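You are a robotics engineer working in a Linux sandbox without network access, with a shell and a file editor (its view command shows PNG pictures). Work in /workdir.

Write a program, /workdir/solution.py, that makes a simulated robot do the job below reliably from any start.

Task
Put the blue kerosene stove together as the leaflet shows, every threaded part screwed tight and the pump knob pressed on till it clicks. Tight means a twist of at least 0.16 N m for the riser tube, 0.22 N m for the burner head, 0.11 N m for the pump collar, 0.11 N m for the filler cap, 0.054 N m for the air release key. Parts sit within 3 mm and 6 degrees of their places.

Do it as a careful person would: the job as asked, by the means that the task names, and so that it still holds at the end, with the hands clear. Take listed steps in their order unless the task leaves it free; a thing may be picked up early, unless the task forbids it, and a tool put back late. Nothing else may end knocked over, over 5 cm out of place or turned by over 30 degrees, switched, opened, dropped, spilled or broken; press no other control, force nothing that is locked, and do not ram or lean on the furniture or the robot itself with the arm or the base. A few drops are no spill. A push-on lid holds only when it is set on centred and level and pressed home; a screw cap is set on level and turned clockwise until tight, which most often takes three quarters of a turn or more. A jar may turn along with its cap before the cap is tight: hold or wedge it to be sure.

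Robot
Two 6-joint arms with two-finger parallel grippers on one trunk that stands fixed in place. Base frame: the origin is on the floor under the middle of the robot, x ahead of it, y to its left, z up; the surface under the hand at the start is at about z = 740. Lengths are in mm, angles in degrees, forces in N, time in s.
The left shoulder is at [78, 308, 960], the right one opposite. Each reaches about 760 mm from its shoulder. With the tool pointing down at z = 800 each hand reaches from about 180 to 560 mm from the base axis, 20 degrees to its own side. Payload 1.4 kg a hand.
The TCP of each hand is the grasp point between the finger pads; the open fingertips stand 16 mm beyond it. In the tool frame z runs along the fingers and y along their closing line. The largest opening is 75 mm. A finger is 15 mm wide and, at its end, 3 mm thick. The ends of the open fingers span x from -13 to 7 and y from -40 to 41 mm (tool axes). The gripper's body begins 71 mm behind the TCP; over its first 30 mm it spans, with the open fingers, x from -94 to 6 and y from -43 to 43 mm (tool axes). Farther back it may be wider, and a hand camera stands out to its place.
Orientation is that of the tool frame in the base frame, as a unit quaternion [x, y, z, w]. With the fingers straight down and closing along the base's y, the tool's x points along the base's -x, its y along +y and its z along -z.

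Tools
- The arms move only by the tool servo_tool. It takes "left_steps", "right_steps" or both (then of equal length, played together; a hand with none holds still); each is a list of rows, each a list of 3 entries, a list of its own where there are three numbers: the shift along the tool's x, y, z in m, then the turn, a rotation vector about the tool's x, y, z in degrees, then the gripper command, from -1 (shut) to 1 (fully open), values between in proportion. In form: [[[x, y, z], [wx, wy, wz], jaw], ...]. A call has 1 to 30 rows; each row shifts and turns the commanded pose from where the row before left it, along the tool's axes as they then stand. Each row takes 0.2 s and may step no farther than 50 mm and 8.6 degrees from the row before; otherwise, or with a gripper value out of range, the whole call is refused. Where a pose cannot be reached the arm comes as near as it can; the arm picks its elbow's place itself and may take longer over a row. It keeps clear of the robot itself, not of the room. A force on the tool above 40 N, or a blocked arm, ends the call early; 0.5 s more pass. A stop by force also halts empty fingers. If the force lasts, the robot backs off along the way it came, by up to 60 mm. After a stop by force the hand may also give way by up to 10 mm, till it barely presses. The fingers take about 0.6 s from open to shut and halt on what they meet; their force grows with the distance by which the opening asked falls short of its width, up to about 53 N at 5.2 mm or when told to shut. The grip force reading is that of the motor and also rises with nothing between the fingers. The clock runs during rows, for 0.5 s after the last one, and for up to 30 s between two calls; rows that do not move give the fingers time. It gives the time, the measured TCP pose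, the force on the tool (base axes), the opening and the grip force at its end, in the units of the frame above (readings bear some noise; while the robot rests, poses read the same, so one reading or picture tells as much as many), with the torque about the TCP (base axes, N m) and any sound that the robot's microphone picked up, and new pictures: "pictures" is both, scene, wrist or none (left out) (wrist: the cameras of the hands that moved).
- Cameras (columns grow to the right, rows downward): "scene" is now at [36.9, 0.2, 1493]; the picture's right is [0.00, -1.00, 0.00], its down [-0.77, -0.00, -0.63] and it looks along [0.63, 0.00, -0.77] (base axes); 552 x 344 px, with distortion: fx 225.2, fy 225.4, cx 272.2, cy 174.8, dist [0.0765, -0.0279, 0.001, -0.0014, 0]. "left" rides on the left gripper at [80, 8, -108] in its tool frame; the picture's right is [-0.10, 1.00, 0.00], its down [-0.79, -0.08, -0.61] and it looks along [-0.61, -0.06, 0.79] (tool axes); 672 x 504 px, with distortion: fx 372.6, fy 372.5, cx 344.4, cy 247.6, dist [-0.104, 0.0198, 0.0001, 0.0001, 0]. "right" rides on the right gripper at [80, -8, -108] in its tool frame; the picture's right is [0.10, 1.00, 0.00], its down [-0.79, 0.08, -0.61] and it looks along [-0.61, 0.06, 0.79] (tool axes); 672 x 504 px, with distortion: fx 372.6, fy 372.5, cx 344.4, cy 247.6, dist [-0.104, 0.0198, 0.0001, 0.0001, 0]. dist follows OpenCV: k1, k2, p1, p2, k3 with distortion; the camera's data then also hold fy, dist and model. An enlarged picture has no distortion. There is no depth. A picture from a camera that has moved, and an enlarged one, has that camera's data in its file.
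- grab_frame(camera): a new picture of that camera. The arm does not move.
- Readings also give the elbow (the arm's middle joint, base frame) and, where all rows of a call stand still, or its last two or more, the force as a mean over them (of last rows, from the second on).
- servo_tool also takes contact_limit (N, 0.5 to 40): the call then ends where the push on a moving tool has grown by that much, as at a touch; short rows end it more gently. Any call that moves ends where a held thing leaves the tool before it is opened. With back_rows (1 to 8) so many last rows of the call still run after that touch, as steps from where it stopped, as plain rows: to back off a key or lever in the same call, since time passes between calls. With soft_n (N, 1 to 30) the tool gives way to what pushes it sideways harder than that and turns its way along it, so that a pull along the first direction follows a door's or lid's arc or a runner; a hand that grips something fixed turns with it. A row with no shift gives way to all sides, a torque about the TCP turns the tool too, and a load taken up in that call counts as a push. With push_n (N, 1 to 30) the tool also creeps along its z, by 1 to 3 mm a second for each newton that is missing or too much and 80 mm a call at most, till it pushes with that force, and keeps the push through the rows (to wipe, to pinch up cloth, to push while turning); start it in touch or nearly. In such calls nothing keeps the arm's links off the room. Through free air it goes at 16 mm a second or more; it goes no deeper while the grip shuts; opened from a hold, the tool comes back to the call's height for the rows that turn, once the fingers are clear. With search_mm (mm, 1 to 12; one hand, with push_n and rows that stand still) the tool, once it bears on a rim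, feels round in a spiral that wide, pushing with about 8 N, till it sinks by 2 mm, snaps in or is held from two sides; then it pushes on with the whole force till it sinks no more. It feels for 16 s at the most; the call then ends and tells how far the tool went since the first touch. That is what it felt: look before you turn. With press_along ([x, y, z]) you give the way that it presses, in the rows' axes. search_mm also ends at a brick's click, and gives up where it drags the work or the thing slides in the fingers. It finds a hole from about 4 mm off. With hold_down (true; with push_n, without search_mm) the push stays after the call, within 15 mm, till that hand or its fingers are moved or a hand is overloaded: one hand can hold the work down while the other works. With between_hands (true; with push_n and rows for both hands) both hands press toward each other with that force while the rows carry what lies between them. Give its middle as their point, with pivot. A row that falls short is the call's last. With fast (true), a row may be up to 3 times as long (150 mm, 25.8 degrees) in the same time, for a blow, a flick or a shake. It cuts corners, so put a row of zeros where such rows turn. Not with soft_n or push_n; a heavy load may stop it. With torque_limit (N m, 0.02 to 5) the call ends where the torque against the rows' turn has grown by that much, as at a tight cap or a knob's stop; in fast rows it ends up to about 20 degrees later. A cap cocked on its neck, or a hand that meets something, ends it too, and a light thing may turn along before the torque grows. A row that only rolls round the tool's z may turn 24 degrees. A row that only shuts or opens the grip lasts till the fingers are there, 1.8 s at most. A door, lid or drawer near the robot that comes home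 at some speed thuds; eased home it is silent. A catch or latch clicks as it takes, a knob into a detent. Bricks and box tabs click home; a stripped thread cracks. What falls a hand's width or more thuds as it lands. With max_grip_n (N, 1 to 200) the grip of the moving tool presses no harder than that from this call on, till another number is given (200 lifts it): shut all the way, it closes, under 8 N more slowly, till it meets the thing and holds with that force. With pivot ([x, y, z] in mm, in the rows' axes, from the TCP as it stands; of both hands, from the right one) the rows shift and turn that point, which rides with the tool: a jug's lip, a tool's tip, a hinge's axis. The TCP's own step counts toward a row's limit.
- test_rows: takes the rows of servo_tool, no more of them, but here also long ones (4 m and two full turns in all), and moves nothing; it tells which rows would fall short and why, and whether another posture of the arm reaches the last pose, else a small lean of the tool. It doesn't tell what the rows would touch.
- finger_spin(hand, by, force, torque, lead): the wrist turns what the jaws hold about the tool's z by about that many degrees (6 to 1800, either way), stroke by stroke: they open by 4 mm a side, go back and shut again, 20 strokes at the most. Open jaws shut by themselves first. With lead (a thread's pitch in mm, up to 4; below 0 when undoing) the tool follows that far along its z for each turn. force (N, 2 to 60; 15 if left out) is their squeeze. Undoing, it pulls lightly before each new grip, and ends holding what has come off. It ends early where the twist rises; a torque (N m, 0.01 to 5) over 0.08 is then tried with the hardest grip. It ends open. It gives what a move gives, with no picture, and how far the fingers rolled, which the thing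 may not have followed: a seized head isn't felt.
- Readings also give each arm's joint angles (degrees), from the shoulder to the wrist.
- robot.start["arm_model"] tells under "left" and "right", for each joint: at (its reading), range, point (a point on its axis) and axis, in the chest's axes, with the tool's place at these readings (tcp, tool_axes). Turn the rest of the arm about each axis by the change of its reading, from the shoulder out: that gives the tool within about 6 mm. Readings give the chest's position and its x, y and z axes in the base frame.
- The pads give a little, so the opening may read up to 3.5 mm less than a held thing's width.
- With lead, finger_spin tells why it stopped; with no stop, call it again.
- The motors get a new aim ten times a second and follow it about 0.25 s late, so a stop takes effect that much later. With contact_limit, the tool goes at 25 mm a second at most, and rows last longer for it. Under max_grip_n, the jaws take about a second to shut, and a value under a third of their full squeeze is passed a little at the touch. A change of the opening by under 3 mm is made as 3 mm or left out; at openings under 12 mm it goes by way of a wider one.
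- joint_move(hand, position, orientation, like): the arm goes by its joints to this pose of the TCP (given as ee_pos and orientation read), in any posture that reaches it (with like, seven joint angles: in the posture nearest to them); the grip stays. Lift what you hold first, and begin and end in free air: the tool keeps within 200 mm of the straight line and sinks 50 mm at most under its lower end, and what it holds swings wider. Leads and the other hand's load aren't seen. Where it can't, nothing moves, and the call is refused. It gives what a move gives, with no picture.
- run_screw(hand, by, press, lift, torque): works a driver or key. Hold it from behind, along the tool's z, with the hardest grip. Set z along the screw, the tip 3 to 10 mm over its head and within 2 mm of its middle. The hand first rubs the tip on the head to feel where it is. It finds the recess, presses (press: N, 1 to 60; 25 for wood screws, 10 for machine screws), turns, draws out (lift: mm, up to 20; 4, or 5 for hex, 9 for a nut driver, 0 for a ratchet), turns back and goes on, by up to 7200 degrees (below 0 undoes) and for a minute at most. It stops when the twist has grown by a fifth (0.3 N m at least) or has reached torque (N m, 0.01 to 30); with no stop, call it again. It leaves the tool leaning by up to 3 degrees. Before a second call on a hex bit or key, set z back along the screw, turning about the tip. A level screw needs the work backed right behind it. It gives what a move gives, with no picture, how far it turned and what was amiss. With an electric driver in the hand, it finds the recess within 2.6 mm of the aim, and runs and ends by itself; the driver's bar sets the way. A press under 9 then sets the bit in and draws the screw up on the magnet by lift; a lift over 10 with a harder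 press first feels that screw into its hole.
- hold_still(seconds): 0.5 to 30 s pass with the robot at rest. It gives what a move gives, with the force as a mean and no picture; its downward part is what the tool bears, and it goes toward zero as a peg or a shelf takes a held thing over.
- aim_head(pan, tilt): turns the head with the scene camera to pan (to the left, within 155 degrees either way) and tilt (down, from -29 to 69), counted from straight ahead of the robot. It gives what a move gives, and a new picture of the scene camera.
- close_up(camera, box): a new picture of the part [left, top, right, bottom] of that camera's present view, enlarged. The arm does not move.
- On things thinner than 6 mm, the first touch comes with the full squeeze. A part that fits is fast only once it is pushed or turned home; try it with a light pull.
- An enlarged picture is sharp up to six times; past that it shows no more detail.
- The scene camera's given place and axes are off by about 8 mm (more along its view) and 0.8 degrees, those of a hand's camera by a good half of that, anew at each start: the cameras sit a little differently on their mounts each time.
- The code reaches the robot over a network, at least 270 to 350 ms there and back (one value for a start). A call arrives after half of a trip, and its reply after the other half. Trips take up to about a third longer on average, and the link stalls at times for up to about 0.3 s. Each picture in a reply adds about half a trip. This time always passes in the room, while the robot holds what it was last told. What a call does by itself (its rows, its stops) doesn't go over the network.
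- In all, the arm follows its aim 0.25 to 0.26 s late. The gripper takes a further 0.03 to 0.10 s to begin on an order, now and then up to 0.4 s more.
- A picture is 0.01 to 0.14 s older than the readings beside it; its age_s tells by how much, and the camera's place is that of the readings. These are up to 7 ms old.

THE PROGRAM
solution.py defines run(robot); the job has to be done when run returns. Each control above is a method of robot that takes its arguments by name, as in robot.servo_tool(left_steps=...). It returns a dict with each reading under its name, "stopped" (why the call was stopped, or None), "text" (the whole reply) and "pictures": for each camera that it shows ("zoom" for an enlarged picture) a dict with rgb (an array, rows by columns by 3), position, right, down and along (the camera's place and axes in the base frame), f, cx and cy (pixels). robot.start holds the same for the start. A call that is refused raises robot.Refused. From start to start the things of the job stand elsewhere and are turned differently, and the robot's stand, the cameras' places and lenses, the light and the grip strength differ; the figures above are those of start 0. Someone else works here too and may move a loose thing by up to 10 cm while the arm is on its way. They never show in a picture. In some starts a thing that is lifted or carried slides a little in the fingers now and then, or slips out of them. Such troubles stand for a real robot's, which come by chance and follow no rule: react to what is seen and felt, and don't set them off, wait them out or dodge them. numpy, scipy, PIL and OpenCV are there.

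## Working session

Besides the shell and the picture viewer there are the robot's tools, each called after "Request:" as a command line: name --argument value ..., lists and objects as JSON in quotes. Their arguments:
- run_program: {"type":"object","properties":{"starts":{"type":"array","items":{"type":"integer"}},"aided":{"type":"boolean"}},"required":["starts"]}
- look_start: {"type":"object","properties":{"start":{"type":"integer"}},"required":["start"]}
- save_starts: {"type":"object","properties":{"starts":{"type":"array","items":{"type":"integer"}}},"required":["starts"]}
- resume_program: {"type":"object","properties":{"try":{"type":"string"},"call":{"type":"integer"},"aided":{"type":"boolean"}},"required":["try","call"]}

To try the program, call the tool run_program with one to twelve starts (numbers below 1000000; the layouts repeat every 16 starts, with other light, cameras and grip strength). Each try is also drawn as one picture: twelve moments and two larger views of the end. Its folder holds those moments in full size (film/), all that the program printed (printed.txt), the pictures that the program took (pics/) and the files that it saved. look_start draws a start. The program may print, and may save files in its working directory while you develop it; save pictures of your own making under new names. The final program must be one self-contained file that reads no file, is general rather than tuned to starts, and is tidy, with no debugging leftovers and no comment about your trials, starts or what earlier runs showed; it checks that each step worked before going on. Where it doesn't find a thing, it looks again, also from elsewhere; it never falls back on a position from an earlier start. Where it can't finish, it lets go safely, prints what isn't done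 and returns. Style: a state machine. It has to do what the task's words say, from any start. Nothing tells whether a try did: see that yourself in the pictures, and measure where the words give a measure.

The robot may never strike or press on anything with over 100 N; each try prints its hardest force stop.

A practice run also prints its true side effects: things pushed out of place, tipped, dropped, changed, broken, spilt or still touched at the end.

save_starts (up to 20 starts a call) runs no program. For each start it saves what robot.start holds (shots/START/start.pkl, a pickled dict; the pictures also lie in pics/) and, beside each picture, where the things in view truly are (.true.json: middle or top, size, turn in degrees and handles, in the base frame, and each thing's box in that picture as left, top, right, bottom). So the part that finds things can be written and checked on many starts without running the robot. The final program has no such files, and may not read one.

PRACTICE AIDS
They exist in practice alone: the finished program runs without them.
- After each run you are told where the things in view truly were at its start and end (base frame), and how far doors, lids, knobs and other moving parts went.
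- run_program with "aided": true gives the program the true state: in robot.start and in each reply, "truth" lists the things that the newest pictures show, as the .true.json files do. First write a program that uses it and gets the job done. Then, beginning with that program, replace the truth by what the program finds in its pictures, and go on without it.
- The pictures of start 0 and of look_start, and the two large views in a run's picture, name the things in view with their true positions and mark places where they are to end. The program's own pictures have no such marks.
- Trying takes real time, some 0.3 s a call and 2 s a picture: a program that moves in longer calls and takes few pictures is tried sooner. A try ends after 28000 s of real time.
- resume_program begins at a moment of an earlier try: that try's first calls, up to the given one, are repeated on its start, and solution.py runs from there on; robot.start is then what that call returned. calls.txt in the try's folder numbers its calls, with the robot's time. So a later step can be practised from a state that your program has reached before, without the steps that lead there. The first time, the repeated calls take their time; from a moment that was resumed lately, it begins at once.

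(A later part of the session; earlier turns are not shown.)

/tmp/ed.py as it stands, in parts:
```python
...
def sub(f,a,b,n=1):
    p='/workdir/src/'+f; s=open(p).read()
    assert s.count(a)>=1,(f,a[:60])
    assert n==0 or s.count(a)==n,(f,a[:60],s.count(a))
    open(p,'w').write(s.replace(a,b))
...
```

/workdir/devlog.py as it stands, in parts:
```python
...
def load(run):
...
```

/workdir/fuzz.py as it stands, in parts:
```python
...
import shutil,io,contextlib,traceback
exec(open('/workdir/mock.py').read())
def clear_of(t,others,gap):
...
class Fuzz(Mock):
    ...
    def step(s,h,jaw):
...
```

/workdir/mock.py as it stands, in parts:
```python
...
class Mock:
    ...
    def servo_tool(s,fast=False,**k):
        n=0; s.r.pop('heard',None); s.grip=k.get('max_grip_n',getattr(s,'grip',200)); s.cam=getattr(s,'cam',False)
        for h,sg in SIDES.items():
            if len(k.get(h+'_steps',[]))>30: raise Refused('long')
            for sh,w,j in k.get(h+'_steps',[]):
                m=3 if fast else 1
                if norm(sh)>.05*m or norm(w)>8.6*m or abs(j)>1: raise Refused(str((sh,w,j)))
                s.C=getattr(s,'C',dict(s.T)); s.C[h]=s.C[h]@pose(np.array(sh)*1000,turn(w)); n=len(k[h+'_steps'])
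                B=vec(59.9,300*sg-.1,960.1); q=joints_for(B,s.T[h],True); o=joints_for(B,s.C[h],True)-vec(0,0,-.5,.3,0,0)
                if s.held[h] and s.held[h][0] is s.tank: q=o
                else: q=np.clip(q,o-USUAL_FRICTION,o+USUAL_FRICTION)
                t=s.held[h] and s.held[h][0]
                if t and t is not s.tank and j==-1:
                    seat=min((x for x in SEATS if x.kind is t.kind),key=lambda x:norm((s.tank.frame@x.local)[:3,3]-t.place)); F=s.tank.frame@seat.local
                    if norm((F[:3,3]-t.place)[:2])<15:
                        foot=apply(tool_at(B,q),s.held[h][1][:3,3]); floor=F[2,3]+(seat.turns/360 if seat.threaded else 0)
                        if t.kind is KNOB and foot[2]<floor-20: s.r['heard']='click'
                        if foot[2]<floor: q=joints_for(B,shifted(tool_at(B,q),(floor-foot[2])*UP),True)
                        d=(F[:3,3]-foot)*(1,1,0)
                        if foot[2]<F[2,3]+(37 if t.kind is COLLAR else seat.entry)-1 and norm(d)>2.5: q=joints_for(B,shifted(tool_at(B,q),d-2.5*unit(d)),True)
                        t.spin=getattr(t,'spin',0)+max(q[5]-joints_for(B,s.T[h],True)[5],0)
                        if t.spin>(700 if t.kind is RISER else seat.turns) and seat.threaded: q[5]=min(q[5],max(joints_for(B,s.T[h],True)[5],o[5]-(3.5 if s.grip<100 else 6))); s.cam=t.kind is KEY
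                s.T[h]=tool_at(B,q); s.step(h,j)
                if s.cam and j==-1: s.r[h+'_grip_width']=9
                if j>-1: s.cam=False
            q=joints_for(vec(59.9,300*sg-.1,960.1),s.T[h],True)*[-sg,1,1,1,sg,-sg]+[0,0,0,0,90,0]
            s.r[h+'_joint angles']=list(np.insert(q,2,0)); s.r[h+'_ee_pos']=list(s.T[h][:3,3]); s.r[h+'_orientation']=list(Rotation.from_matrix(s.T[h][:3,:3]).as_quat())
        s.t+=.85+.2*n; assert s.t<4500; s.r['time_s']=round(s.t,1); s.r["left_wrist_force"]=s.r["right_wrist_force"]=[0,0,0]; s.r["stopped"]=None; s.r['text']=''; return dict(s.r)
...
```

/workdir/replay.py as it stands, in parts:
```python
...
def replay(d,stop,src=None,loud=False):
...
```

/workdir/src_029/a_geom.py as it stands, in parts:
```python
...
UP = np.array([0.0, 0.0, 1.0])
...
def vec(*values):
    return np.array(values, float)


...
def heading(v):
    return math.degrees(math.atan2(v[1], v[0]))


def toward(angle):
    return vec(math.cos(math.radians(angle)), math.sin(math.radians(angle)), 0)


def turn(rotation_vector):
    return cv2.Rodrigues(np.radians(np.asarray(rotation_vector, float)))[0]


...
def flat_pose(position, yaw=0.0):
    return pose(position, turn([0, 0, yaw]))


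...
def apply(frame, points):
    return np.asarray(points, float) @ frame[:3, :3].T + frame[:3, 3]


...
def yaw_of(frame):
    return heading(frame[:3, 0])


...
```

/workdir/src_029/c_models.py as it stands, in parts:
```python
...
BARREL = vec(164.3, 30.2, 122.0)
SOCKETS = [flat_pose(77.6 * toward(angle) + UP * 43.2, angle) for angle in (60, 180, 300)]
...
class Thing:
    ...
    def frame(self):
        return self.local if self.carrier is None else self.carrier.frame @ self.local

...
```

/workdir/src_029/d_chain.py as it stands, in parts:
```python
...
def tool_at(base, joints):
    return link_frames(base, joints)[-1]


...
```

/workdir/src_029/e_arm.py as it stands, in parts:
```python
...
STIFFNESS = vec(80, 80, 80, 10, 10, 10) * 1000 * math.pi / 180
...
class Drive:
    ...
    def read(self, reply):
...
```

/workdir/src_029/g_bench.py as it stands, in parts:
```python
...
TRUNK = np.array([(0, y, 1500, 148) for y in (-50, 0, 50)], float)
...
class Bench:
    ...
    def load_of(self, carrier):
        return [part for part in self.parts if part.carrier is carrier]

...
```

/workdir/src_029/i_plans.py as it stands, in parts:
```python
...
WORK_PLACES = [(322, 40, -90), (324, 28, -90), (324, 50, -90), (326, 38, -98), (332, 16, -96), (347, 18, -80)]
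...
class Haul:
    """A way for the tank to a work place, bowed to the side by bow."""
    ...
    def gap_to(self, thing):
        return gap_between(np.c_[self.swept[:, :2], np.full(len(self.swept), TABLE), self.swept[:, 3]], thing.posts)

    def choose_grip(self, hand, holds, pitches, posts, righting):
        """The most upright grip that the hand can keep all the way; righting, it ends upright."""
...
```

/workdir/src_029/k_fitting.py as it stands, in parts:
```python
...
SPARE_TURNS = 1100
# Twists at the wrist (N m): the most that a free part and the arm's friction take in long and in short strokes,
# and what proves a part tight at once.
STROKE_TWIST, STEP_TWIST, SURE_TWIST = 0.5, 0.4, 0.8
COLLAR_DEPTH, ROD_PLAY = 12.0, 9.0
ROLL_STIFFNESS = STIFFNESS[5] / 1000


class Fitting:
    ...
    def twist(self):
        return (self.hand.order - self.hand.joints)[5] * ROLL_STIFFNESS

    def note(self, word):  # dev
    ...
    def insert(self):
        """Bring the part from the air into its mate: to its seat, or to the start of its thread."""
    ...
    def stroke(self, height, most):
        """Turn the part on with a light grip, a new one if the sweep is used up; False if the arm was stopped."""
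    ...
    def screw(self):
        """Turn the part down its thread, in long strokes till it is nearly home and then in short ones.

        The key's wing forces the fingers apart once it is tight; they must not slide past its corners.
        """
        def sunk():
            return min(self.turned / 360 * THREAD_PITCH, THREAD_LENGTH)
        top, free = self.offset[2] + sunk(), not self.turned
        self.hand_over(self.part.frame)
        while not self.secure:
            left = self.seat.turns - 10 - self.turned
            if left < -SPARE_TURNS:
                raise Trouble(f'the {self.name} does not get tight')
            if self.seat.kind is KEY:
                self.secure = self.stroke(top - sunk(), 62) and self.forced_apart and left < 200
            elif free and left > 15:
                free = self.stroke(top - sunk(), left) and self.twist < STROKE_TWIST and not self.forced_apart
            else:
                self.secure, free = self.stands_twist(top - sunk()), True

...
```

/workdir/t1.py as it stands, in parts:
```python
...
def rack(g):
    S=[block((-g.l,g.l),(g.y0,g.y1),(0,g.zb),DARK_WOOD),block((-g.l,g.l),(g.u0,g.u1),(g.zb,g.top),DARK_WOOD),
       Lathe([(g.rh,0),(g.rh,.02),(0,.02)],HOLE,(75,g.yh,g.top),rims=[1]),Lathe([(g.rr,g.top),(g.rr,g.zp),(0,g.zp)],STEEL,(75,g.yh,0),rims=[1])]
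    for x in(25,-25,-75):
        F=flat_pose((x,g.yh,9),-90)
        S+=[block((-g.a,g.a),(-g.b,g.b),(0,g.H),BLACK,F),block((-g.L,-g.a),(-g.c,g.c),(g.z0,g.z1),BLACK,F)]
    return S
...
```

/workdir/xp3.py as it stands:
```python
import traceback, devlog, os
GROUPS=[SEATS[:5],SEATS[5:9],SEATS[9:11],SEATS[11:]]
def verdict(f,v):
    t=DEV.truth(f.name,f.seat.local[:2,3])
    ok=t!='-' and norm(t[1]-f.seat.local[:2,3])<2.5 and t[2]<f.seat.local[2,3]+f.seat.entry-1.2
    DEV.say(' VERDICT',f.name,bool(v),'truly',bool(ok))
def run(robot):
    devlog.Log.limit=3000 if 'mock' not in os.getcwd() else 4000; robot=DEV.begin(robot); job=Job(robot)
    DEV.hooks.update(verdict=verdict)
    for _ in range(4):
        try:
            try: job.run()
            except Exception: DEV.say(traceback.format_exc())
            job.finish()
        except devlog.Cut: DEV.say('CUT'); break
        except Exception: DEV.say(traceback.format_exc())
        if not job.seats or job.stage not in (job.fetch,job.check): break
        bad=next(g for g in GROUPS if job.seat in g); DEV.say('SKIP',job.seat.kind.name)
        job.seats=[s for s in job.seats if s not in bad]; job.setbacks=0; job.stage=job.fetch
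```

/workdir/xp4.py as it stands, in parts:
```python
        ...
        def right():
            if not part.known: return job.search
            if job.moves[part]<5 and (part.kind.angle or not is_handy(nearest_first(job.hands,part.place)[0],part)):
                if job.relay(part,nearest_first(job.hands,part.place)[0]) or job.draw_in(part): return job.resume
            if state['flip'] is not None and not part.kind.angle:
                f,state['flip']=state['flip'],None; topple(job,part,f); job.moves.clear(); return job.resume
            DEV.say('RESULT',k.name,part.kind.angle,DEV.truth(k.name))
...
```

```bash
cd /workdir && cat src/i_plans.py src/j_skills.py
```

```text
from h_hand import *


# ---------------------------------------------------------------------------
# Choosing grasps, free spots and the tank's way
# ---------------------------------------------------------------------------

PITCHES = (0, 10, 20, 28, 35, 42, 47, 51)
TURNING_PITCHES = range(-36, 49, 12)
HOVER, EASY_REACH, FAR_REACH = 18.0, 455.0, 560.0
NO_POSTS = np.zeros((0, 4))


class Grasp:
    """A way to hold a thing: local is the tool's pose in the thing's frame, grip the upright part's in the tool's."""

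    def __init__(self, hand, thing, hold, width, pitch, room=26):
        self.hand, self.thing, self.width, self.pitch = hand, thing, width, pitch
        self.local, self.rest = hold @ pose(rotation=tool_axes(0, pitch)) @ pose(-PINCH), thing.kind.rest
        self.grip = inverse(self.local) @ self.rest
        self.carrier, self.origin = thing.carrier, thing.local
        self.jaw = min(width + room, OPEN)
        self.back = 38.0 if thing.kind is LEG else max(50.0, thing.kind.height - hold[2, 3] + 32)

    @property
    def tool(self):
        return self.thing.frame @ self.local

    def before(self, distance):
        return self.tool @ pose(-distance * UP)

    @property
    def lifted(self):
        return shifted(self.tool, (37 if self.carrier.kind is RACK else 42) * UP) if self.carrier else self.before(self.back)


def grasps(hand, thing, pitches=PITCHES, without=None, slack=1):
    """The ways in which the hand can take the thing from where it rests, the most natural first.

    A leg shows best, and swings least, when it is held across its arm.
    """
    posts, found = hand.bench.posts([thing, without]), []
    posts = posts[posts[:, 2] > thing.place[2] + 0.5]
    for (hold, width), pitch in product(thing.kind.holds, pitches):
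        for room in (26, 12):
            grasp = Grasp(hand, thing, hold, width, pitch, room)
            stops = (grasp.tool, grasp.before(grasp.back / 2), grasp.before(grasp.back), grasp.lifted)
            if not all(hand.reaches(tool, slack) for tool in stops):
                break
            gap = min(hand.gap(tool, hand.outline(grasp.jaw), posts) for tool in stops)
            if gap > 3:
                cost = abs(pitch) + 0.15 * abs(hand.joints_for(grasp.tool)[5]) + 3 * (max(14 - gap, 0) + 26 - room)
                cost += 20 * sum(norm(twist_between(miss, grasp.tool)) < 35 for miss in thing.misses)
                found.append((cost + 60 * (thing.kind is LEG and width < 10), grasp))
                break
    return [grasp for _, grasp in sorted(found, key=lambda pair: pair[0])]


def nearest_first(hands, point):
    return sorted(hands, key=lambda hand: norm(point - hand.base))


class Seat:
    """A part's place in the tank's frame.

    The part meets its mate entry above there and is free of everything at clear; from drop it falls home by itself.
    It goes in best when tipped by tip, set down short by run_up with the force landing, and shoved with about push.
    A peg goes into its mate, others go over theirs.
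    A threaded part takes about turns degrees, with a squeeze at which the fingers slip once it is tight.
    """

    def __init__(self, kind, local, entry, tip, run_up, peg=False, turns=0, squeeze=0.0, clear=0.0, drop=4.5,
                 landing=2.5, push=2.5):
        self.kind, self.local, self.entry, self.tip, self.run_up, self.peg = kind, local, entry, tip, run_up, peg
        self.turns, self.squeeze, self.threaded = turns, squeeze, turns > 0
        self.clear, self.drop, self.landing, self.push = max(clear, entry), drop, landing, push
        self.yaws = (0,) if kind is LEG else range(0, 360, 90 if kind is RING else 15)
        self.pitches = (0,) if self.threaded else PITCHES if kind in (LEG, RING, PLUNGER) else PITCHES[:2]


def placings(hand, frame, yaws, grip, width, heights, without, slack=1):
    """Poses of a held part at frame, turned by one of yaws, that the hand can bring it to from heights above."""
    posts, outline, found = hand.bench.posts(without), hand.outline(width + 10), []
    for yaw in yaws:
        goal = frame @ flat_pose((0, 0, 0), yaw)
        tools = [shifted(goal, height * UP) @ inverse(grip) for height in heights]
        if all(hand.reaches(tool, slack) for tool in tools):
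            gap = hand.gap(tools[0], outline, posts)
            if gap > -1:
                found.append((goal, hand.joints_for(tools[0])[5], gap))
    return found


def stroke_range(options, room):
    """Of the placings of a threaded part that leave this much room, the longest run of neighbouring rolls."""
    runs = []
    for option in sorted((option for option in options if option[2] > room), key=lambda option: option[1]):
        if not runs or option[1] - runs[-1][-1][1] > 24:
            runs.append([])
        runs[-1].append(option)
    return max(runs, key=len, default=[])


def seatings(hand, part, seat, grip, width, slack=1):
    """Poses in which the hand can bring a part to its seat with slack degrees left in its joints, the best first."""
    frame = hand.bench.tank.frame @ seat.local
    options = placings(hand, frame, seat.yaws, grip, width, (0 if seat.threaded else 4, seat.entry - 3), [part], slack)
    across = np.cross(UP, toward(heading(hand.base - frame[:3, 3])))

    def hovers(goal):
        tools = [nudged(goal, np.r_[0, 0, seat.clear + HOVER, tip * across]) @ inverse(grip) for tip in (0, seat.tip)]
        return any(hand.reaches(tool, slack) for tool in tools)
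    if seat.threaded:
        run = [goal for goal, _, _ in stroke_range(options, 3 + min(slack, 1))]
        return run if len(run) > max(part.kind.period, 75) / 15 and hovers(run[len(run) // 2]) else []
    options.sort(key=lambda option: 0.1 * abs(option[1]) - min(option[2], 12))
    return [goal for goal, _, gap in options if hovers(goal) and (gap > 4 + min(slack, 2) or seat.kind is not LEG)]


def is_firm(grasp):
    """The key can be carried by the ends of its wing, but not turned so."""
    return grasp.thing.kind is not KEY or grasp.width < 10


def is_handy(hand, part, without=None):
    """Whether the part stands upright where the hand can take it firmly from straight above."""
    return not part.kind.angle and any(map(is_firm, grasps(hand, part, (0,), without)))


def grasp_for_seat(hands, part, seat, slacks=(4, 1)):
    """A grasp in which a hand can take an upright part straight to its seat, or None."""
    for hand, slack in product(nearest_first(hands, part.place), slacks) if part.kind is seat.kind else ():
        useless = set()
        for grasp in filter(is_firm, grasps(hand, part, seat.pitches, slack=min(slack, 1))):
            sort = (grasp.pitch, round(yaw_of(grasp.local)) if part.kind is LEG else 0)
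            if sort not in useless and seatings(hand, part, seat, grasp.grip, grasp.width, slack):
                return grasp
            useless.add(sort)


def free_spots(taker, part, keep_off=NO_POSTS, reach=EASY_REACH):
    """Places on the table where the taker could pick the part up, the best first."""
    posts, found = np.vstack([taker.bench.posts([part]), keep_off]), []
    size = part.kind.reach if part.kind.angle else part.kind.radius
    right, left = taker.bench.sides
    for x, y in product(range(245, 600, 15), range(-600, 600, 15)):
        spot = vec(x, y, TABLE)
        distance = norm((spot - taker.base)[:2])
        on_table = x - size > 225 and right + 50 < y - size and y + size < left - 50
        if on_table and 250 < distance < reach and gap_between(np.r_[spot, 0][None], TRUNK) > 150:
            gap = gap_between(np.r_[spot, size][None], posts)
            if gap > 30:
                found.append((0.1 * norm(spot - part.place) - min(gap, 75) + 0.5 * max(distance - EASY_REACH, 0), spot))
    return [spot for _, spot in sorted(found, key=lambda pair: pair[0])]


def landings(grasp, spot, attitude):
    """The poses in which the part can be set down at a spot, in this attitude but at any yaw; the best first.

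    A part that lies is best laid across the arm's way, where the hand can lean toward either of its ends.
    """
    hand, outward = grasp.hand, unit((spot - grasp.hand.base) * (1, 1, 0))
    options = placings(hand, pose(spot), range(0, 360, 20), grasp.grip @ inverse(attitude), grasp.width + 10, (0, 40),
                       [grasp.thing])
    axis = attitude[:3, 2] / max(norm(attitude[:2, 2]), 0.25)
    options.sort(key=lambda option: abs(option[1]) + 300 * (outward @ option[0][:3, :3] @ axis) ** 2)
    return [goal @ attitude for goal, _, gap in options if gap > 6]


def turnings(hand, part, without=None):
    """The grasps of a toppled part, each with an attitude from which it falls into a more upright way of resting."""
    kind, options = part.kind, []
    halfway = [way.angle for way in kind.upright.ways if 0 < way.angle < kind.angle]
    steady = 17 if halfway and kind.angle > 120 else max(17, kind.angle - 73)
    for grasp in grasps(hand, part, TURNING_PITCHES, without) if kind.angle and kind.upright not in LONG_KINDS else ():
        for pitch in range(-48, 61, 6):
            attitude = kind.upright.grounded(tool_axes(0, pitch) @ grasp.grip[:3, :3])
            tool = shifted(attitude, TABLE * UP) @ inverse(grasp.grip)
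            lean = lean_of(attitude)
            costs = [lean] * (lean < steady) + [angle + abs(lean - angle) for angle in halfway if abs(lean - angle) < 10]
            if costs and hand.gap(tool, hand.outline(OPEN), NO_POSTS) > 7:
                options.append((min(costs) + 0.1 * (abs(grasp.pitch) + abs(pitch)), grasp, attitude))
    return options


def turning_plan(hands, part, keep_off):
    """A grasp and a pose on the table that bring a toppled part nearer to standing upright, or None."""
    options = sorted((option for hand in hands for option in turnings(hand, part)), key=lambda option: option[0])
    spots = {hand: free_spots(hand, part, keep_off)[:40:5] for hand in hands if options}
    for _, grasp, attitude in options[:12]:
        for spot in spots[grasp.hand]:
            for goal in landings(grasp, spot, attitude)[:1]:
                return grasp, goal


def relays(hands, part, spots):
    """Grasps, each with a pose on the table, that bring the part as it rests to one of the spots."""
    for hand, pitch in product(nearest_first(hands, part.place), PITCHES):
        within = [spot for spot in spots if 240 + 3 * pitch < norm((spot - hand.base)[:2]) < 465 + 4.2 * pitch]
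        for spot, grasp in product(within[:24:3], grasps(hand, part, (pitch,))[:2] if within else ()):
            for goal in landings(grasp, spot, grasp.rest)[:2 if part.kind.angle else 1]:
                yield grasp, goal


def relay_plan(hands, part, taker, keep_off):
    """A relay after which the taker can pick the part up from above or turn it over; failing that, a step on the way."""
    tried = []
    for grasp, goal in islice(relays(hands, part, free_spots(taker, part, keep_off)), 16 if part.kind.angle else None):
        landed = Thing(part.kind, goal @ inverse(part.kind.rest))
        if turnings(taker, landed, part) if part.kind.angle else is_handy(taker, landed, part):
            return grasp, goal
        tried.append((grasp, goal))
    if tried and part.kind.angle:
        return tried[0]
    for grasp, goal in relays(hands, part, [] if grasps(taker, part) else free_spots(taker, part, keep_off, FAR_REACH)):
        if grasps(taker, Thing(part.kind, goal @ inverse(part.kind.rest)), without=part):
            return grasp, goal


def swing(grasp, pitch):
    """The grips that a long part, taken where it lay, goes through as the hand swings round it to this pitch."""
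    angle = pitch - heading(-grasp.grip[[2, 0], 2])
    turned = nudged(grasp.grip, vec(0, 0, 0, 0, angle, 0), PINCH)
    slide = PINCH - apply(turned, grasp.thing.kind.upright.holds[-1][0][:3, 3])
    return [nudged(grasp.grip, part * np.r_[slide, 0, angle, 0], PINCH) for part in np.linspace(0, 1, int(abs(angle) / 5) + 2)]


def raising_plan(hands, part, seat):
    """For a long part that lies: a grasp, a pose to stand it in, and the swing to a grip fit for its seat; or None."""
    for hand in nearest_first(hands, part.place) if part.kind.angle and seat.kind in LONG_KINDS else ():
        spots = free_spots(hand, Thing(seat.kind, part.frame))[:120:6]
        by_head = [grasp for grasp in grasps(hand, part, TURNING_PITCHES) if apply(inverse(grasp.grip), PINCH)[2] > 80]
        for grasp, pitch in product(by_head, PITCHES):
            grips = swing(grasp, pitch)
            for spot in spots if seatings(hand, part, seat, grips[-1], grasp.width) else ():
                for goal in landings(grasp, spot, np.eye(4)):
                    if all(hand.reaches(goal @ inverse(grip), 2) for grip in grips):
                        return grasp, goal, grips


def rake_plan(hand, part):
    """Tool poses for a stroke of the shut fingers that draws a far part nearer, from behind it or on its top; or None."""
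    outward, depth = unit((part.place - hand.base) * (1, 1, 0)), min(10, part.kind.height - 4)
    posts, outline = hand.bench.posts([part]), hand.outline(0)
    for beyond, pitch, roll in product(np.arange(part.kind.radius + 12, -5, -2), (40, 50, 56, 62, 66, 69), (0, 90, -90)):
        tip = part.place + beyond * outward + (part.kind.height - depth) * UP
        hook = pose(tip, tool_axes(heading(outward), pitch, roll)) @ pose(-15.5 * UP)
        stroke = [shifted(hook, -back * outward + height * UP) for back, height in ((0, depth + 20), (0, 0), (45, 0), (90, 0))]
        if all(hand.reaches(tool) and hand.gap(tool, outline, posts) > -4 for tool in stroke):
            return stroke


WORK_PLACES = [(322, 40, -90), (324, 28, -90), (324, 50, -90), (326, 38, -98), (332, 16, -96), (347, 18, -80)]
BASE_POSTS = TANK.posts[:4]


def drawback(place, hand, seat):
    """What speaks against a work place: that the hand could not bring a leg to this seat there, or only just."""
    bench, tank, cost = hand.bench, hand.bench.tank, 8 * WORK_PLACES.index(place)
    bench.tank = Thing(TANK, standing(place))
    for slack, penalty in ((5, 100), (1, 200)):
        cost += penalty * (not any(grasp_for_seat([hand], part, seat, [slack]) for part in bench.load_of(bench.rack)))
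    bench.tank = tank
    return cost


class Haul:
    """A way for the tank to a work place, bowed to the side by bow."""

    def __init__(self, start, place, bow):
        self.start, self.place, self.bow = start @ pose(TANK.middle), place, bow
        self.twist = twist_between(self.start, standing(place) @ pose(TANK.middle))
        self.length = norm(self.twist[:3]) + abs(bow) + 2 * abs(self.twist[5])
        self.frames = [self.at(part) for part in np.linspace(0, 1, 9)]
        self.swept = np.vstack([np.c_[apply(frame, BASE_POSTS[:, :3]), BASE_POSTS[:, 3]] for frame in self.frames])
        self.grips, self.righting = {}, {}

    def at(self, part):
        aside = vec(0, self.bow * math.sin(math.pi * part), 0)
        return shifted(nudged(self.start, self.twist * part), aside) @ pose(-TANK.middle)

    def gap_to(self, thing):
        return gap_between(np.c_[self.swept[:, :2], np.full(len(self.swept), TABLE), self.swept[:, 3]], thing.posts)

    def choose_grip(self, hand, holds, pitches, posts, righting):
        """The most upright grip that the hand can keep all the way; righting, it ends upright."""
        outline = hand.outline(45)
        for pitch in pitches:
            for hold in holds:
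                local = hold @ pose(rotation=tool_axes(0, pitch)) @ pose(-PINCH)
                self.grips[hand], self.righting[hand] = local, pitch * righting
                tools = [self.tool(hand, local, part) for part in np.linspace(0, 1, 9)]
                tools.append(tools[0] @ pose(-45 * UP))
                if all(hand.reaches(tool, 2) and hand.gap(tool, outline, posts) > 16 for tool in tools):
                    return True
        return False

    def tool(self, hand, grip, part):
        return self.at(part) @ grip @ nudged(np.eye(4), vec(0, 0, 0, 0, part * self.righting[hand], 0), PINCH)


def haul_plan(bench, left, right, drawbacks):
    """The way to a work place that disturbs the least, with the loose parts that stand in it, or None."""
    posts = np.vstack([TRUNK] + [thing.posts for thing in (bench.rack, *bench.load_of(bench.rack))])
    options = []
    for place, cost in drawbacks.items():
        for bow in (0, 18, 36, -18, -36, -70, -105):
            haul = Haul(bench.tank.frame, place, bow)
            room = haul.gap_to(bench.rack)
            in_way = [part for part in bench.loose if haul.gap_to(part) < 20]
            if room > 12:
                options.append((cost + 30 * len(in_way) + 0.1 * abs(bow) + 3 * max(32 - room, 0), haul, in_way))
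    natural = heading(apply(bench.tank.frame, BARREL) - right.base) - yaw_of(bench.tank.frame)
    barrel = [flat_pose(BARREL - 7 * UP, natural + yaw) for yaw in (0, -15, 15)]
    socket = [SOCKETS[1] @ flat_pose(-12 * UP, 270)]
    for _, haul, in_way in sorted(options, key=lambda option: option[0]):
        if (haul.choose_grip(left, socket, (0, 15, 25, 35, 45, 55), posts, True)
                and haul.choose_grip(right, barrel, (35, 45, 55), posts, False)):
            return haul, in_way
from i_plans import *


# ---------------------------------------------------------------------------
# Taking, putting down and hauling
# ---------------------------------------------------------------------------

def sight_rack(bench, view):
    return bench.sight(bench.rack, [view], 6) or bench.find_rack([view]) and bench.sight(bench.rack, [view])


def sight_before_grasp(grasp):
    """Go before the part and look at it; False if it is so unlike what was thought that the grasp must be chosen anew."""
    hand, part, planned = grasp.hand, grasp.thing, grasp.tool
    bench, kind = hand.bench, part.kind
    hand.travel(grasp.before(grasp.back), grasp.jaw)
    view = hand.look()
    if part.carrier is bench.rack:
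        found = sight_rack(bench, view)
    else:
        bench.tell_apart(view, part)
        found = part in bench.refresh(view, part)
        if found and part.kind.period and part.kind.upright in (RING, KEY, PLUNGER):
            part.set(aligned(view, part, bench.bodies([part])))
        found = bench.sight(part, [view], least=0.5 if found else 0.85)
    if not found:
        if part.carrier is None:
            part.lose()
        raise Trouble(f'the {part.kind.name} is not where it was')
    change = twist_between(planned, grasp.tool)
    DEV.say('before', hand.side, part.kind.name, grasp.pitch, hand.joints[5], change)  # dev
    return part.kind is kind and norm(change[:3]) < 20 and norm(change[3:]) < 15 and hand.reaches(grasp.tool, -2)


def has_hold(hand, width):
    return max(width - 4.5, 2) < hand.width < width + 2.5


def check_hold(hand, width):
    if not has_hold(hand, width):
        raise Trouble(f'the fingers stand at {hand.width} mm instead of {width}')


def raise_grip(hand, grasp):
    """Grip a little higher; fingertips that reach down to the ring's plate hold it less firmly than its lug alone."""
    higher = apply(hand.frame, PINCH) + 2.5 * UP
    hand.let_go(grasp.jaw)
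    hand.point_wrist(hand.fine_joints(PINCH, higher))
    hand.shut()
    DEV.say('raised', hand.width, apply(hand.frame, PINCH) - higher)  # dev


def take(grasp, error=np.eye(4), lift=True):
    """Close in on a part and grip it; error carries the grasp from where it is believed to where it is tried."""
    hand, part, goal = grasp.hand, grasp.thing, error @ grasp.tool
    rise = grasp.lifted[:3, 3] - grasp.tool[:3, 3]
    hand.follow(hand.line(goal @ pose((14 - grasp.back) * UP), 8))
    sunk = TABLE - apply(goal, hand.outline(grasp.jaw)[:, :3])[:, 2].min()
    hand.place_at(shifted(goal, (sunk + 4.5) * (sunk > -2) * UP), PINCH, 2.0, 10)
    if sunk > -2:
        hand.press(hand.line(shifted(goal, max(sunk - 0.5, 0) * UP), 2.5), 0)
    hand.shut()
    DEV.say('shut', hand.width, hand.miss(goal, PINCH), DEV.truth(part.kind.name, apply(inverse(hand.bench.tank.frame), part.place)[:2]))  # dev
    for _ in range(2):
        if part.kind is RING and hand.width > grasp.width + 1:
            raise_grip(hand, grasp)
    if not has_hold(hand, grasp.width):
        part.misses.append(goal)
        part.doubt()
        raise Trouble(f'the fingers have missed the {part.kind.name}')
    slip = twist_between(pose(PINCH), inverse(hand.frame) @ goal @ pose(PINCH)) * vec(1, 0, 1, 0, 1, 0)
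    part.kind, part.local, part.carrier, part.fallen = part.kind.upright, nudged(grasp.grip, slip, PINCH), hand, False
    if lift:
        hand.go(shifted(hand.frame, rise), step=12)
        check_hold(hand, grasp.width)
        DEV.hook('taken', grasp)  # dev


def withdraw(hand, distance=50.0):
    """Back away from what stands between the open fingers."""
    ways = (shifted(hand.frame, distance * UP), hand.frame @ pose(-distance * UP))
    hand.go(next((tool for tool in ways if hand.reaches(tool)), ways[-1]), step=14)


def lower_onto(hand, frame):
    """Bring the held part to this pose on the table, and press it down lightly."""
    above, near, below = (shifted(frame, height * UP) @ inverse(hand.held.local) for height in (35, 8, -2))
    hand.travel(above)
    hand.press(hand.line(near, 12) + hand.line(below, 4, start=near), 1.0)
    DEV.say('lowered', hand.held.place - frame[:3, 3])  # dev
    if hand.held.place[2] > frame[2, 3] + 45:
        raise Trouble(f'the {hand.held.kind.name} does not get down to the table')


def put_down(grasp, frame):
    hand, part = grasp.hand, grasp.thing
    lower_onto(hand, frame)
    part.lay(part.frame)
    hand.let_go(grasp.width + 20)
    withdraw(hand, grasp.back - 5)
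    DEV.say('put', part.kind.name, round(lean_of(frame)), part.place, DEV.truth(part.kind.name, apply(inverse(hand.bench.tank.frame), part.place)[:2]))  # dev


def set_aside(grasp):
    """Put a held part down wherever there is room; it is to be looked at again."""
    for spot in free_spots(grasp.hand, grasp.thing)[:60:3]:
        for goal in landings(grasp, spot, grasp.rest)[:1]:
            put_down(grasp, goal)
            grasp.thing.fallen = True
            return
    raise Trouble(f'there is no room for the {grasp.thing.kind.name}')


def stand_up(grasp, frame, grips):
    """Stand a long part on the table, and swing the hand up over it while the fingers hold it only loosely."""
    hand, part = grasp.hand, grasp.thing
    lower_onto(hand, frame)
    hand.shut(max_grip_n=4)
    hand.bear([hand.joints_for(frame @ inverse(grip)) for grip in grips], -1.5 * UP, PINCH)
    hand.shut(max_grip_n=200)
    check_hold(hand, grasp.width)
    part.local = shifted(grips[-1], (inverse(hand.frame) @ frame - grips[-1])[2, 3] * UP)
    grasp.grip, grasp.rest = part.local, np.eye(4)
    DEV.say('stood', twist_between(grips[-1], inverse(hand.frame) @ frame), DEV.truth(part.kind.name, apply(inverse(hand.bench.tank.frame), part.place)[:2]))  # dev
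    hand.go(shifted(hand.frame, 25 * UP), step=12)


def rake(hand, stroke):
    hand.travel(stroke[0], 0)
    hand.go(stroke[1], step=6)
    hand.follow(hand.line(stroke[-1], 6, start=stroke[1]))
    hand.go(shifted(hand.frame, 40 * UP), 30)


def play_together(orders_of, jaw=None):
    counts = np.max([hand.row_counts(orders) for hand, orders in orders_of.items()], 0)
    return play_rows({hand: hand.rows(orders, jaw, counts) for hand, orders in orders_of.items()})


def grip_tank(bench, haul):
    list(haul.grips)[1].park()
    for hand, local in haul.grips.items():
        hand.travel(bench.tank.frame @ local @ pose(-45 * UP), 45)
        tank = hand.locate_tank([hand.look()])
        if norm(bench.tank.place - haul.at(0)[:3, 3]) > 15:
            raise Trouble('the tank is not where it was')
        hand.place_at(tank @ local, PINCH, 2.5, 12)
    play_together({hand: [hand.order] * 2 for hand in haul.grips}, 0)
    DEV.say('tank grips', [hand.width for hand in haul.grips])  # dev
    for hand, width in zip(haul.grips, (16.7, 22)):
        check_hold(hand, width)


def drag_tank(bench, haul):
    """Slide the tank along its way with both hands, each pulling as hard as it must to keep up.

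    The right hand, high up on the drum, lifts as it pulls, so that the tank does not tip.
    """
    grips = {hand: inverse(haul.at(0)) @ hand.frame for hand in haul.grips}
    forces = {hand: vec(0, 0, 1 if hand.sign > 0 else 5) for hand in grips}

    def tool(hand, part):
        return shifted(haul.tool(hand, grips[hand], part), 2 * UP)
    done = 0.0
    for step in range(24):
        misses = {hand: hand.miss(tool(hand, done), PINCH) for hand in grips}
        worst = max(norm(miss) for miss in misses.values())
        if min(hand.width for hand in grips) < 8 or done == 1 and (worst < 8 or step > 16):
            break
        ahead = min(1, done + np.clip(60 - 2 * worst, 0, min(48, 12 + 12 * step)) / haul.length)
        orders = {}
        for hand, force in forces.items():
            force += 0.7 * hand.force_for(misses[hand])
            force[:2] *= min(1, (8 if hand.sign > 0 else 12) / (norm(force[:2]) + 1e-9))
            force[2] = np.clip(force[2], -2 if hand.sign > 0 else 0.8 * norm(force[:2]), 14)
            path = [hand.joints_for(tool(hand, part)) for part in np.linspace(done, ahead, 5)[1:]]
            orders[hand] = [joints + hand.sag + hand.load_for(joints, force) for joints in path]
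        going = play_together(orders)
        DEV.say('drag', float(ahead), list(forces.values()), list(misses.values()), DEV.truth('tank'))  # dev
        if not going:
            break
        done = ahead
    play_together({hand: np.linspace(hand.order, hand.joints_for(shifted(hand.frame, -2 * UP)) + hand.sag, 5)[1:]
                   for hand in grips})
    held = [hand.frame @ inverse(haul.tool(hand, grip, done)) @ haul.at(done) for hand, grip in grips.items() if hand.width > 8]
    bench.tank.loosen(10, 4, held[0] if held else None)


def release_tank(left, right):
    play_together({hand: [hand.joints + hand.sag] * 3 for hand in (left, right)}, 50)
    withdraw(left, 60)
    left.park()
    withdraw(right, 60)
```

```bash
cd /workdir && pkill -f fuzz.py; tail -4 fz0.txt; cat > /tmp/e1.py <<'E'
import sys; sys.path.insert(0,'/workdir')
from ed import *
f='k_fitting.py'
sub(f,"STROKE_TWIST, STEP_TWIST, SURE_TWIST = 0.5, 0.4, 0.8","STROKE_TWIST, STEP_TWIST, SURE_TWIST = 0.3, 0.4, 0.72")
sub(f,"ROLL_STIFFNESS = STIFFNESS[5] / 1000\n","")
sub(f,"""        return (self.hand.order - self.hand.joints)[5] * ROLL_STIFFNESS
""","""        \"\"\"The torque that stands against the hand's clockwise turn.\"\"\"
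        return -self.hand.frame[:3, 2] @ self.hand.reply[self.hand.side + '_wrist_torque']
""")
sub(f,"""# Twists at the wrist (N m): the most that a free part and the arm's friction take in long and in short strokes,
# and what proves a part tight at once.
STROKE_TWIST, STEP_TWIST, SURE_TWIST = 0.3, 0.4, 0.72""","""# Twists at the wrist (N m), the joint's friction included: the most that a free part takes, what ends the long strokes,
# what proves a part tight if it lasts, and what proves it at once.
FREE_TWIST, STROKE_TWIST, STEP_TWIST, SURE_TWIST = 0.19, 0.3, 0.4, 0.72""")
sub(f,"self.stroke(top - sunk(), 62) and self.forced_apart and left < 200","self.stroke(top - sunk(), 62) and self.forced_apart and self.twist > FREE_TWIST and left < 200")
s=open('/workdir/mock.py').read()
s=s.replace("s.T[h]=tool_at(B,q); s.step(h,j)","s.T[h]=tool_at(B,q); s.r[h+'_wrist_torque']=list(-s.T[h][:3,2]*(o-q)[5]*.16); s.step(h,j)")
open('/workdir/mock.py','w').write(s)
E
python3 /tmp/e1.py; python3 build.py xp3.py; OMP_NUM_THREADS=1 python3 mock.py 542 2>&1 | tail -5; grep -E "twist|stroke" runs/mock_start542/dev.txt | cut -c1-70 | tail -22
```

```text
1032 BAD 123 s cpu 20 [] {'there is no way to bring the tank within reach': 9} Not done: riser tube, priming cup, burner head, inner burner 
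1033 OK  1324 s cpu 104 [('slip', 69, 'riser tube', 90), ('moved', 808, 'filler cap', [490.0, -82.0]), ('moved', 1149, 'pump collar', [390.0, -259.0])] {'the riser tube has slipped in the fingers': 1, 'the pump collar is not where it was': 1}  
1034 OK  1256 s cpu 75 [('moved', 62, 'priming cup', [490.0, -177.0]), ('slip', 700, 'leg', 'rack'), ('slip', 766, 'pot ring', 0)] {'the leg has slipped in the fingers': 1, 'the pot ring has slipped in the fingers': 1}  
1035 BAD 123 s cpu 17 [] {'there is no way to bring the tank within reach': 9} Not done: riser tube, priming cup, burner head, inner burner 
2952 lines
The stove is put together.
542 sim 1179 pics 117 cpu 81 MB 872
959s c506 p103  stroke 1155 h 0.0 tw 0.12 lag [ 1.3  0.  -2.7] [-.79 -
965s c508 p103  stroke 1217 h -0.2 tw 0.50 lag [ 1.3  0.  -2.7] [.15 -
1065s c568 p113  stroke 90 h 3.1 tw 0.10 lag [0. 0. 0.] [-1.2 .46 3.1]
1073s c570 p113  stroke 301 h 2.8 tw 0.13 lag [0. 0. 0.] [2.2 -.93 5.4
1081s c572 p113  stroke 512 h 2.2 tw 0.12 lag [-1.3  0.  -1.5] [1.6 .1
1089s c574 p113  stroke 723 h 1.6 tw 0.12 lag [-1.8  0.  -2.1] [1.3 .6
1097s c576 p113  stroke 934 h 1.0 tw 0.11 lag [-2.   0.  -2.4] [1.2 .7
1105s c578 p113  stroke 1070 h 0.5 tw 0.05 lag [-2.1  0.  -2.5] [-.32 
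1110s c580 p113  twist 0.13 at 1077 [-.72 1.1 .11] .38 30.5 -
1111s c581 p113  twist 0.13 at 1083 [-.58 .97 .11] .33 30.5 -
1112s c582 p113  twist 0.13 at 1090 [-.46 .84 .11] .29 30.5 -
1113s c583 p113  twist 0.13 at 1096 [-.30 .65 .11] .25 30.5 -
1114s c584 p113  twist 0.13 at 1103 [-.26 .63 .10] .21 30.5 -
1116s c585 p113  twist 0.13 at 1109 [-.20 .58 .10] .17 30.5 -
1117s c586 p113  twist 0.13 at 1116 [-.12 .46 .10] .14 30.5 -
1118s c587 p113  twist 0.13 at 1122 [-.04 .36 .10] .11 30.5 -
1120s c588 p113  twist 0.13 at 1129 [.01 .27 .09] .09 30.5 -
1121s c589 p113  twist 0.13 at 1135 [.06 .18 .09] .07 30.5 -
1122s c590 p113  twist 0.13 at 1142 [.09 .11 .09] .06 30.5 -
1123s c591 p113  twist 0.13 at 1148 [.10 .05 .09] .05 30.5 -
1124s c592 p113  twist 0.13 at 1155 [.10 -.00 .08] .04 30.5 -
1126s c593 p113  twist 0.96 at 1158 [3.5 -1.8 .06] .06 30.5 -
```

```bash
cd /workdir && head -20 runs/mock_start1032/dev.txt | cut -c1-220; echo; head -14 runs/mock_start1035/dev.txt | cut -c1-220; cat > /tmp/lay.py <<'E'
import sys,json,glob; sys.path[:0]=['/workdir','/workdir/src']
from l_job import *
for n in range(16):
    tr={}
    for f in glob.glob(f'/workdir/shots/{n}/pics/*.true.json'): tr.update({t['name']:t for t in json.load(open(f))['things']})
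    t=tr['stove tank']; r=tr['stove leg rack']
    print(n,'tank',(vec(*t['centre'])-68.3*toward(t['yaw']))[:2].round(),round(t['yaw']),'rack',np.round(r['centre'][:2]),round(r['yaw']))
E
python3 /tmp/lay.py
```

```text
0s c0 p3 STATE survey
2s c8 p9 adopt ((r head 0 .97 881) (ng cup 0 .97 838) (r tube 0 .96 878) (er cap 0 .93 954) (collar 0 .96 981) (se key 0 .95 910) (er cap 0 .99 932) (er cap 0 .98 974) (p knob 0 .95 1042) (t ring 0 .96 1002))
2s c8 p9 STATE calibrate
7s c10 p10 left fingers [-.22 -.04 .51] 1.0
11s c12 p11 sight tank 102.4 [-.30 1.1 -.16 -.05 .21 .01] 1.0 370
14s c14 p12 sight tank 17.6 [.57 -2.0 .00 .28 -.31 -.19] 1.0 386
21s c17 p13 right fingers [-.11 -.01 .23] 1.0
25s c19 p14 sight tank 95.7 [-.99 .50 -.39 -.01 .16 1.2] 1.0 338
28s c21 p15 sight tank 17.2 [-1.6 1.9 -.30 -.26 .07 .21] .99 354
36s c24 p16 sight rack 9.0 [-1.4 -1.6 -1.0 -.31 -.05 1.5] 1.0 388
36s c24 p16 drawbacks (0 8 16 24 32 40)
36s c24 p16 STATE clear_way
39s c26 p17 sight tank 5.3 [-.31 -1.1 -.31 -.12 -.21 .33] 1.0 368
43s c28 p18 sight tank 5 [-.82 .16 -.24 .20 .09 -.16] 1.0 366
43s c28 p18 SETBACK Trouble('there is no way to bring the tank within reach')
43s c28 p18 STATE recover
45s c30 p18 STATE resume
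45s c30 p18 STATE clear_way
48s c32 p19 sight tank 5 [.07 -.17 -.19 -.00 -.08 .22] 1.0 370
52s c34 p20 sight tank 5 [-.26 .02 -.08 .12 .03 -.13] 1.0 372

0s c0 p3 STATE survey
2s c8 p9 adopt ((r head 0 .98 937) (ng cup 0 .97 887) (r tube 0 .90 898) (er cap 0 .88 1012) (collar 0 .96 969) (se key 0 .95 939) (er cap 0 .92 926) (er cap 0 .98 1001) (p knob 0 .96 990) (t ring 0 .95 1042))
2s c8 p9 STATE calibrate
7s c10 p10 left fingers [-.12 -.02 .31] .99
11s c12 p11 sight tank 103.6 [-.28 1.3 -.10 -.04 .24 -.03] 1.0 371
14s c14 p12 sight tank 17.6 [-.56 -1.8 -.12 .35 -.19 -.12] 1.0 377
21s c17 p13 right fingers [-.10 .02 .24] 1.0
25s c19 p14 sight tank 97.4 [-3.2 .32 -.34 -.01 .16 .06] 1.0 340
28s c21 p15 sight tank 18.3 [-1.5 2.1 -.22 -.15 -.11 .18] 1.0 345
36s c24 p16 sight rack 9.0 [2.8 2.2 -.80 -.25 -.24 -.12] .99 391
36s c24 p16 drawbacks (0 8 16 24 32 40)
36s c24 p16 STATE clear_way
39s c26 p17 sight tank 5 [-.85 -.65 -.18 .06 -.11 .31] 1.0 367
43s c28 p18 sight tank 5 [1.0 -.57 .19 .08 -.15 -.12] 1.0 375
0 tank [526. 105.] -97 rack [412. 333.] -80
1 tank [625. 114.] -81 rack [424. 297.] -90
2 tank [582. 126.] -84 rack [463. 352.] -103
3 tank [542. 105.] -92 rack [480. 334.] -116
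4 tank [519.  58.] -96 rack [437. 297.] -103
5 tank [550.  66.] -99 rack [493. 298.] -90
6 tank [576. 157.] -97 rack [354. 288.] -73
7 tank [652. 107.] -89 rack [415. 274.] -101
8 tank [547. 106.] -85 rack [426. 350.] -105
9 tank [515. 102.] -91 rack [449. 345.] -86
10 tank [641. 103.] -87 rack [404. 347.] -77
11 tank [645. 121.] -93 rack [408. 334.] -62
12 tank [613. 122.] -93 rack [424. 351.] -70
13 tank [582. 103.] -95 rack [377. 331.] -102
14 tank [610. 115.] -91 rack [374. 288.] -86
15 tank [601.  13.] -85 rack [470. 258.] -89
```

```bash
cd /workdir && cat > /tmp/h1.py <<'E'
import sys; sys.path.insert(0,'/workdir')
from replay import *
for d in ('mock_start1032','mock_start1035'):
    job,m=replay(d,25); globals().update({k:v for k,v in m.__dict__.items() if k[0]!='_'})
    b=job.bench; print(d,'tank',b.tank.place.round(),round(yaw_of(b.tank.frame)),'rack',b.rack.place.round(),round(yaw_of(b.rack.frame)))
    posts = np.vstack([TRUNK] + [thing.posts for thing in (b.rack, *b.load_of(b.rack))])
    natural = heading(apply(b.tank.frame, BARREL) - job.right.base) - yaw_of(b.tank.frame)
    barrel = [flat_pose(BARREL - 7 * UP, natural + yaw) for yaw in (0, -15, 15)]
    socket = [SOCKETS[1] @ flat_pose(-12 * UP, 270)]
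    for place in WORK_PLACES[::2]:
        for bow in (0,-36,-70,-105):
            h=Haul(b.tank.frame,place,bow)
            print(place,bow,round(h.gap_to(b.rack)),h.choose_grip(job.left, socket, (0, 15, 25, 35, 45, 55), posts, True),h.choose_grip(job.left, socket, (0, 15, 25, 35, 45, 55), TRUNK, True),h.choose_grip(job.right, barrel, (35, 45, 55), posts, False))
E
python3 /tmp/h1.py; sed -n 1,260p src/c_models.py | grep -n -E "TANK|RACK|SOCKET|BARREL|NECK" | cut -c1-200
```

```text
mock_start1032 tank [558. 163. 740.] -93 rack [375. 291. 740.] -82
(322, 40, -90) 0 -8 False True True
(322, 40, -90) -36 16 False True True
(322, 40, -90) -70 25 False True True
(322, 40, -90) -105 29 False True True
(324, 50, -90) 0 -8 False True True
(324, 50, -90) -36 14 False True True
(324, 50, -90) -70 24 False True True
(324, 50, -90) -105 29 False True True
(332, 16, -96) 0 1 False True True
(332, 16, -96) -36 20 False True True
(332, 16, -96) -70 28 False True True
(332, 16, -96) -105 29 False True True
mock_start1035 tank [605. 158. 740.] -96 rack [440. 341. 740.] -72
(322, 40, -90) 0 31 False True True
(322, 40, -90) -36 40 False True True
(322, 40, -90) -70 40 False True True
(322, 40, -90) -105 40 False True True
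(324, 50, -90) 0 29 False True True
(324, 50, -90) -36 40 False True True
(324, 50, -90) -70 40 False True True
(324, 50, -90) -105 40 False True True
(332, 16, -96) 0 34 False True True
(332, 16, -96) -36 40 False True True
(332, 16, -96) -70 40 False True True
(332, 16, -96) -105 40 False True True
33:NECK = vec(164.3, -30.2, 118.0)
34:BARREL = vec(164.3, 30.2, 122.0)
35:SOCKETS = [flat_pose(77.6 * toward(angle) + UP * 43.2, angle) for angle in (60, 180, 300)]
47:              Lathe([(10.25, -14), (10.25, 0), (0, 0)], BRASS, NECK),
48:              hole(7.5, NECK),
49:              Lathe([(11.05, -18), (11.05, 0), (0, 0)], BRASS, BARREL),
50:              hole(7.6, BARREL)]
51:    for socket in SOCKETS:
163:RACK = Kind('rack', [
167:RACK_LEGS = [flat_pose((x, 0, 9), -90) for x in (25, -25, -75)]
168:RACK_PLUNGER = pose((75, 0, 10))
169:TANK = Kind('tank', tank_shapes(), 165, 122, period=360, middle=(70, 0, 40), posts=[
170:    (0, 0, 9.4, 94), (82, 0, 9.4, 80), (*DRUM[:2], 9.4, 66.3), (*DRUM[:2], 104, 61.7), (*NECK, 10.3), (*BARREL, 11),
171:    (0, 0, 30.7, 13.6), (0, 0, 39, 4)] + [(*socket[:3, 3], 10) for socket in SOCKETS]
178:    shapes = RACK.shapes + [Moved(shape, frame) for frame in legs for shape in LEG.shapes]
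```

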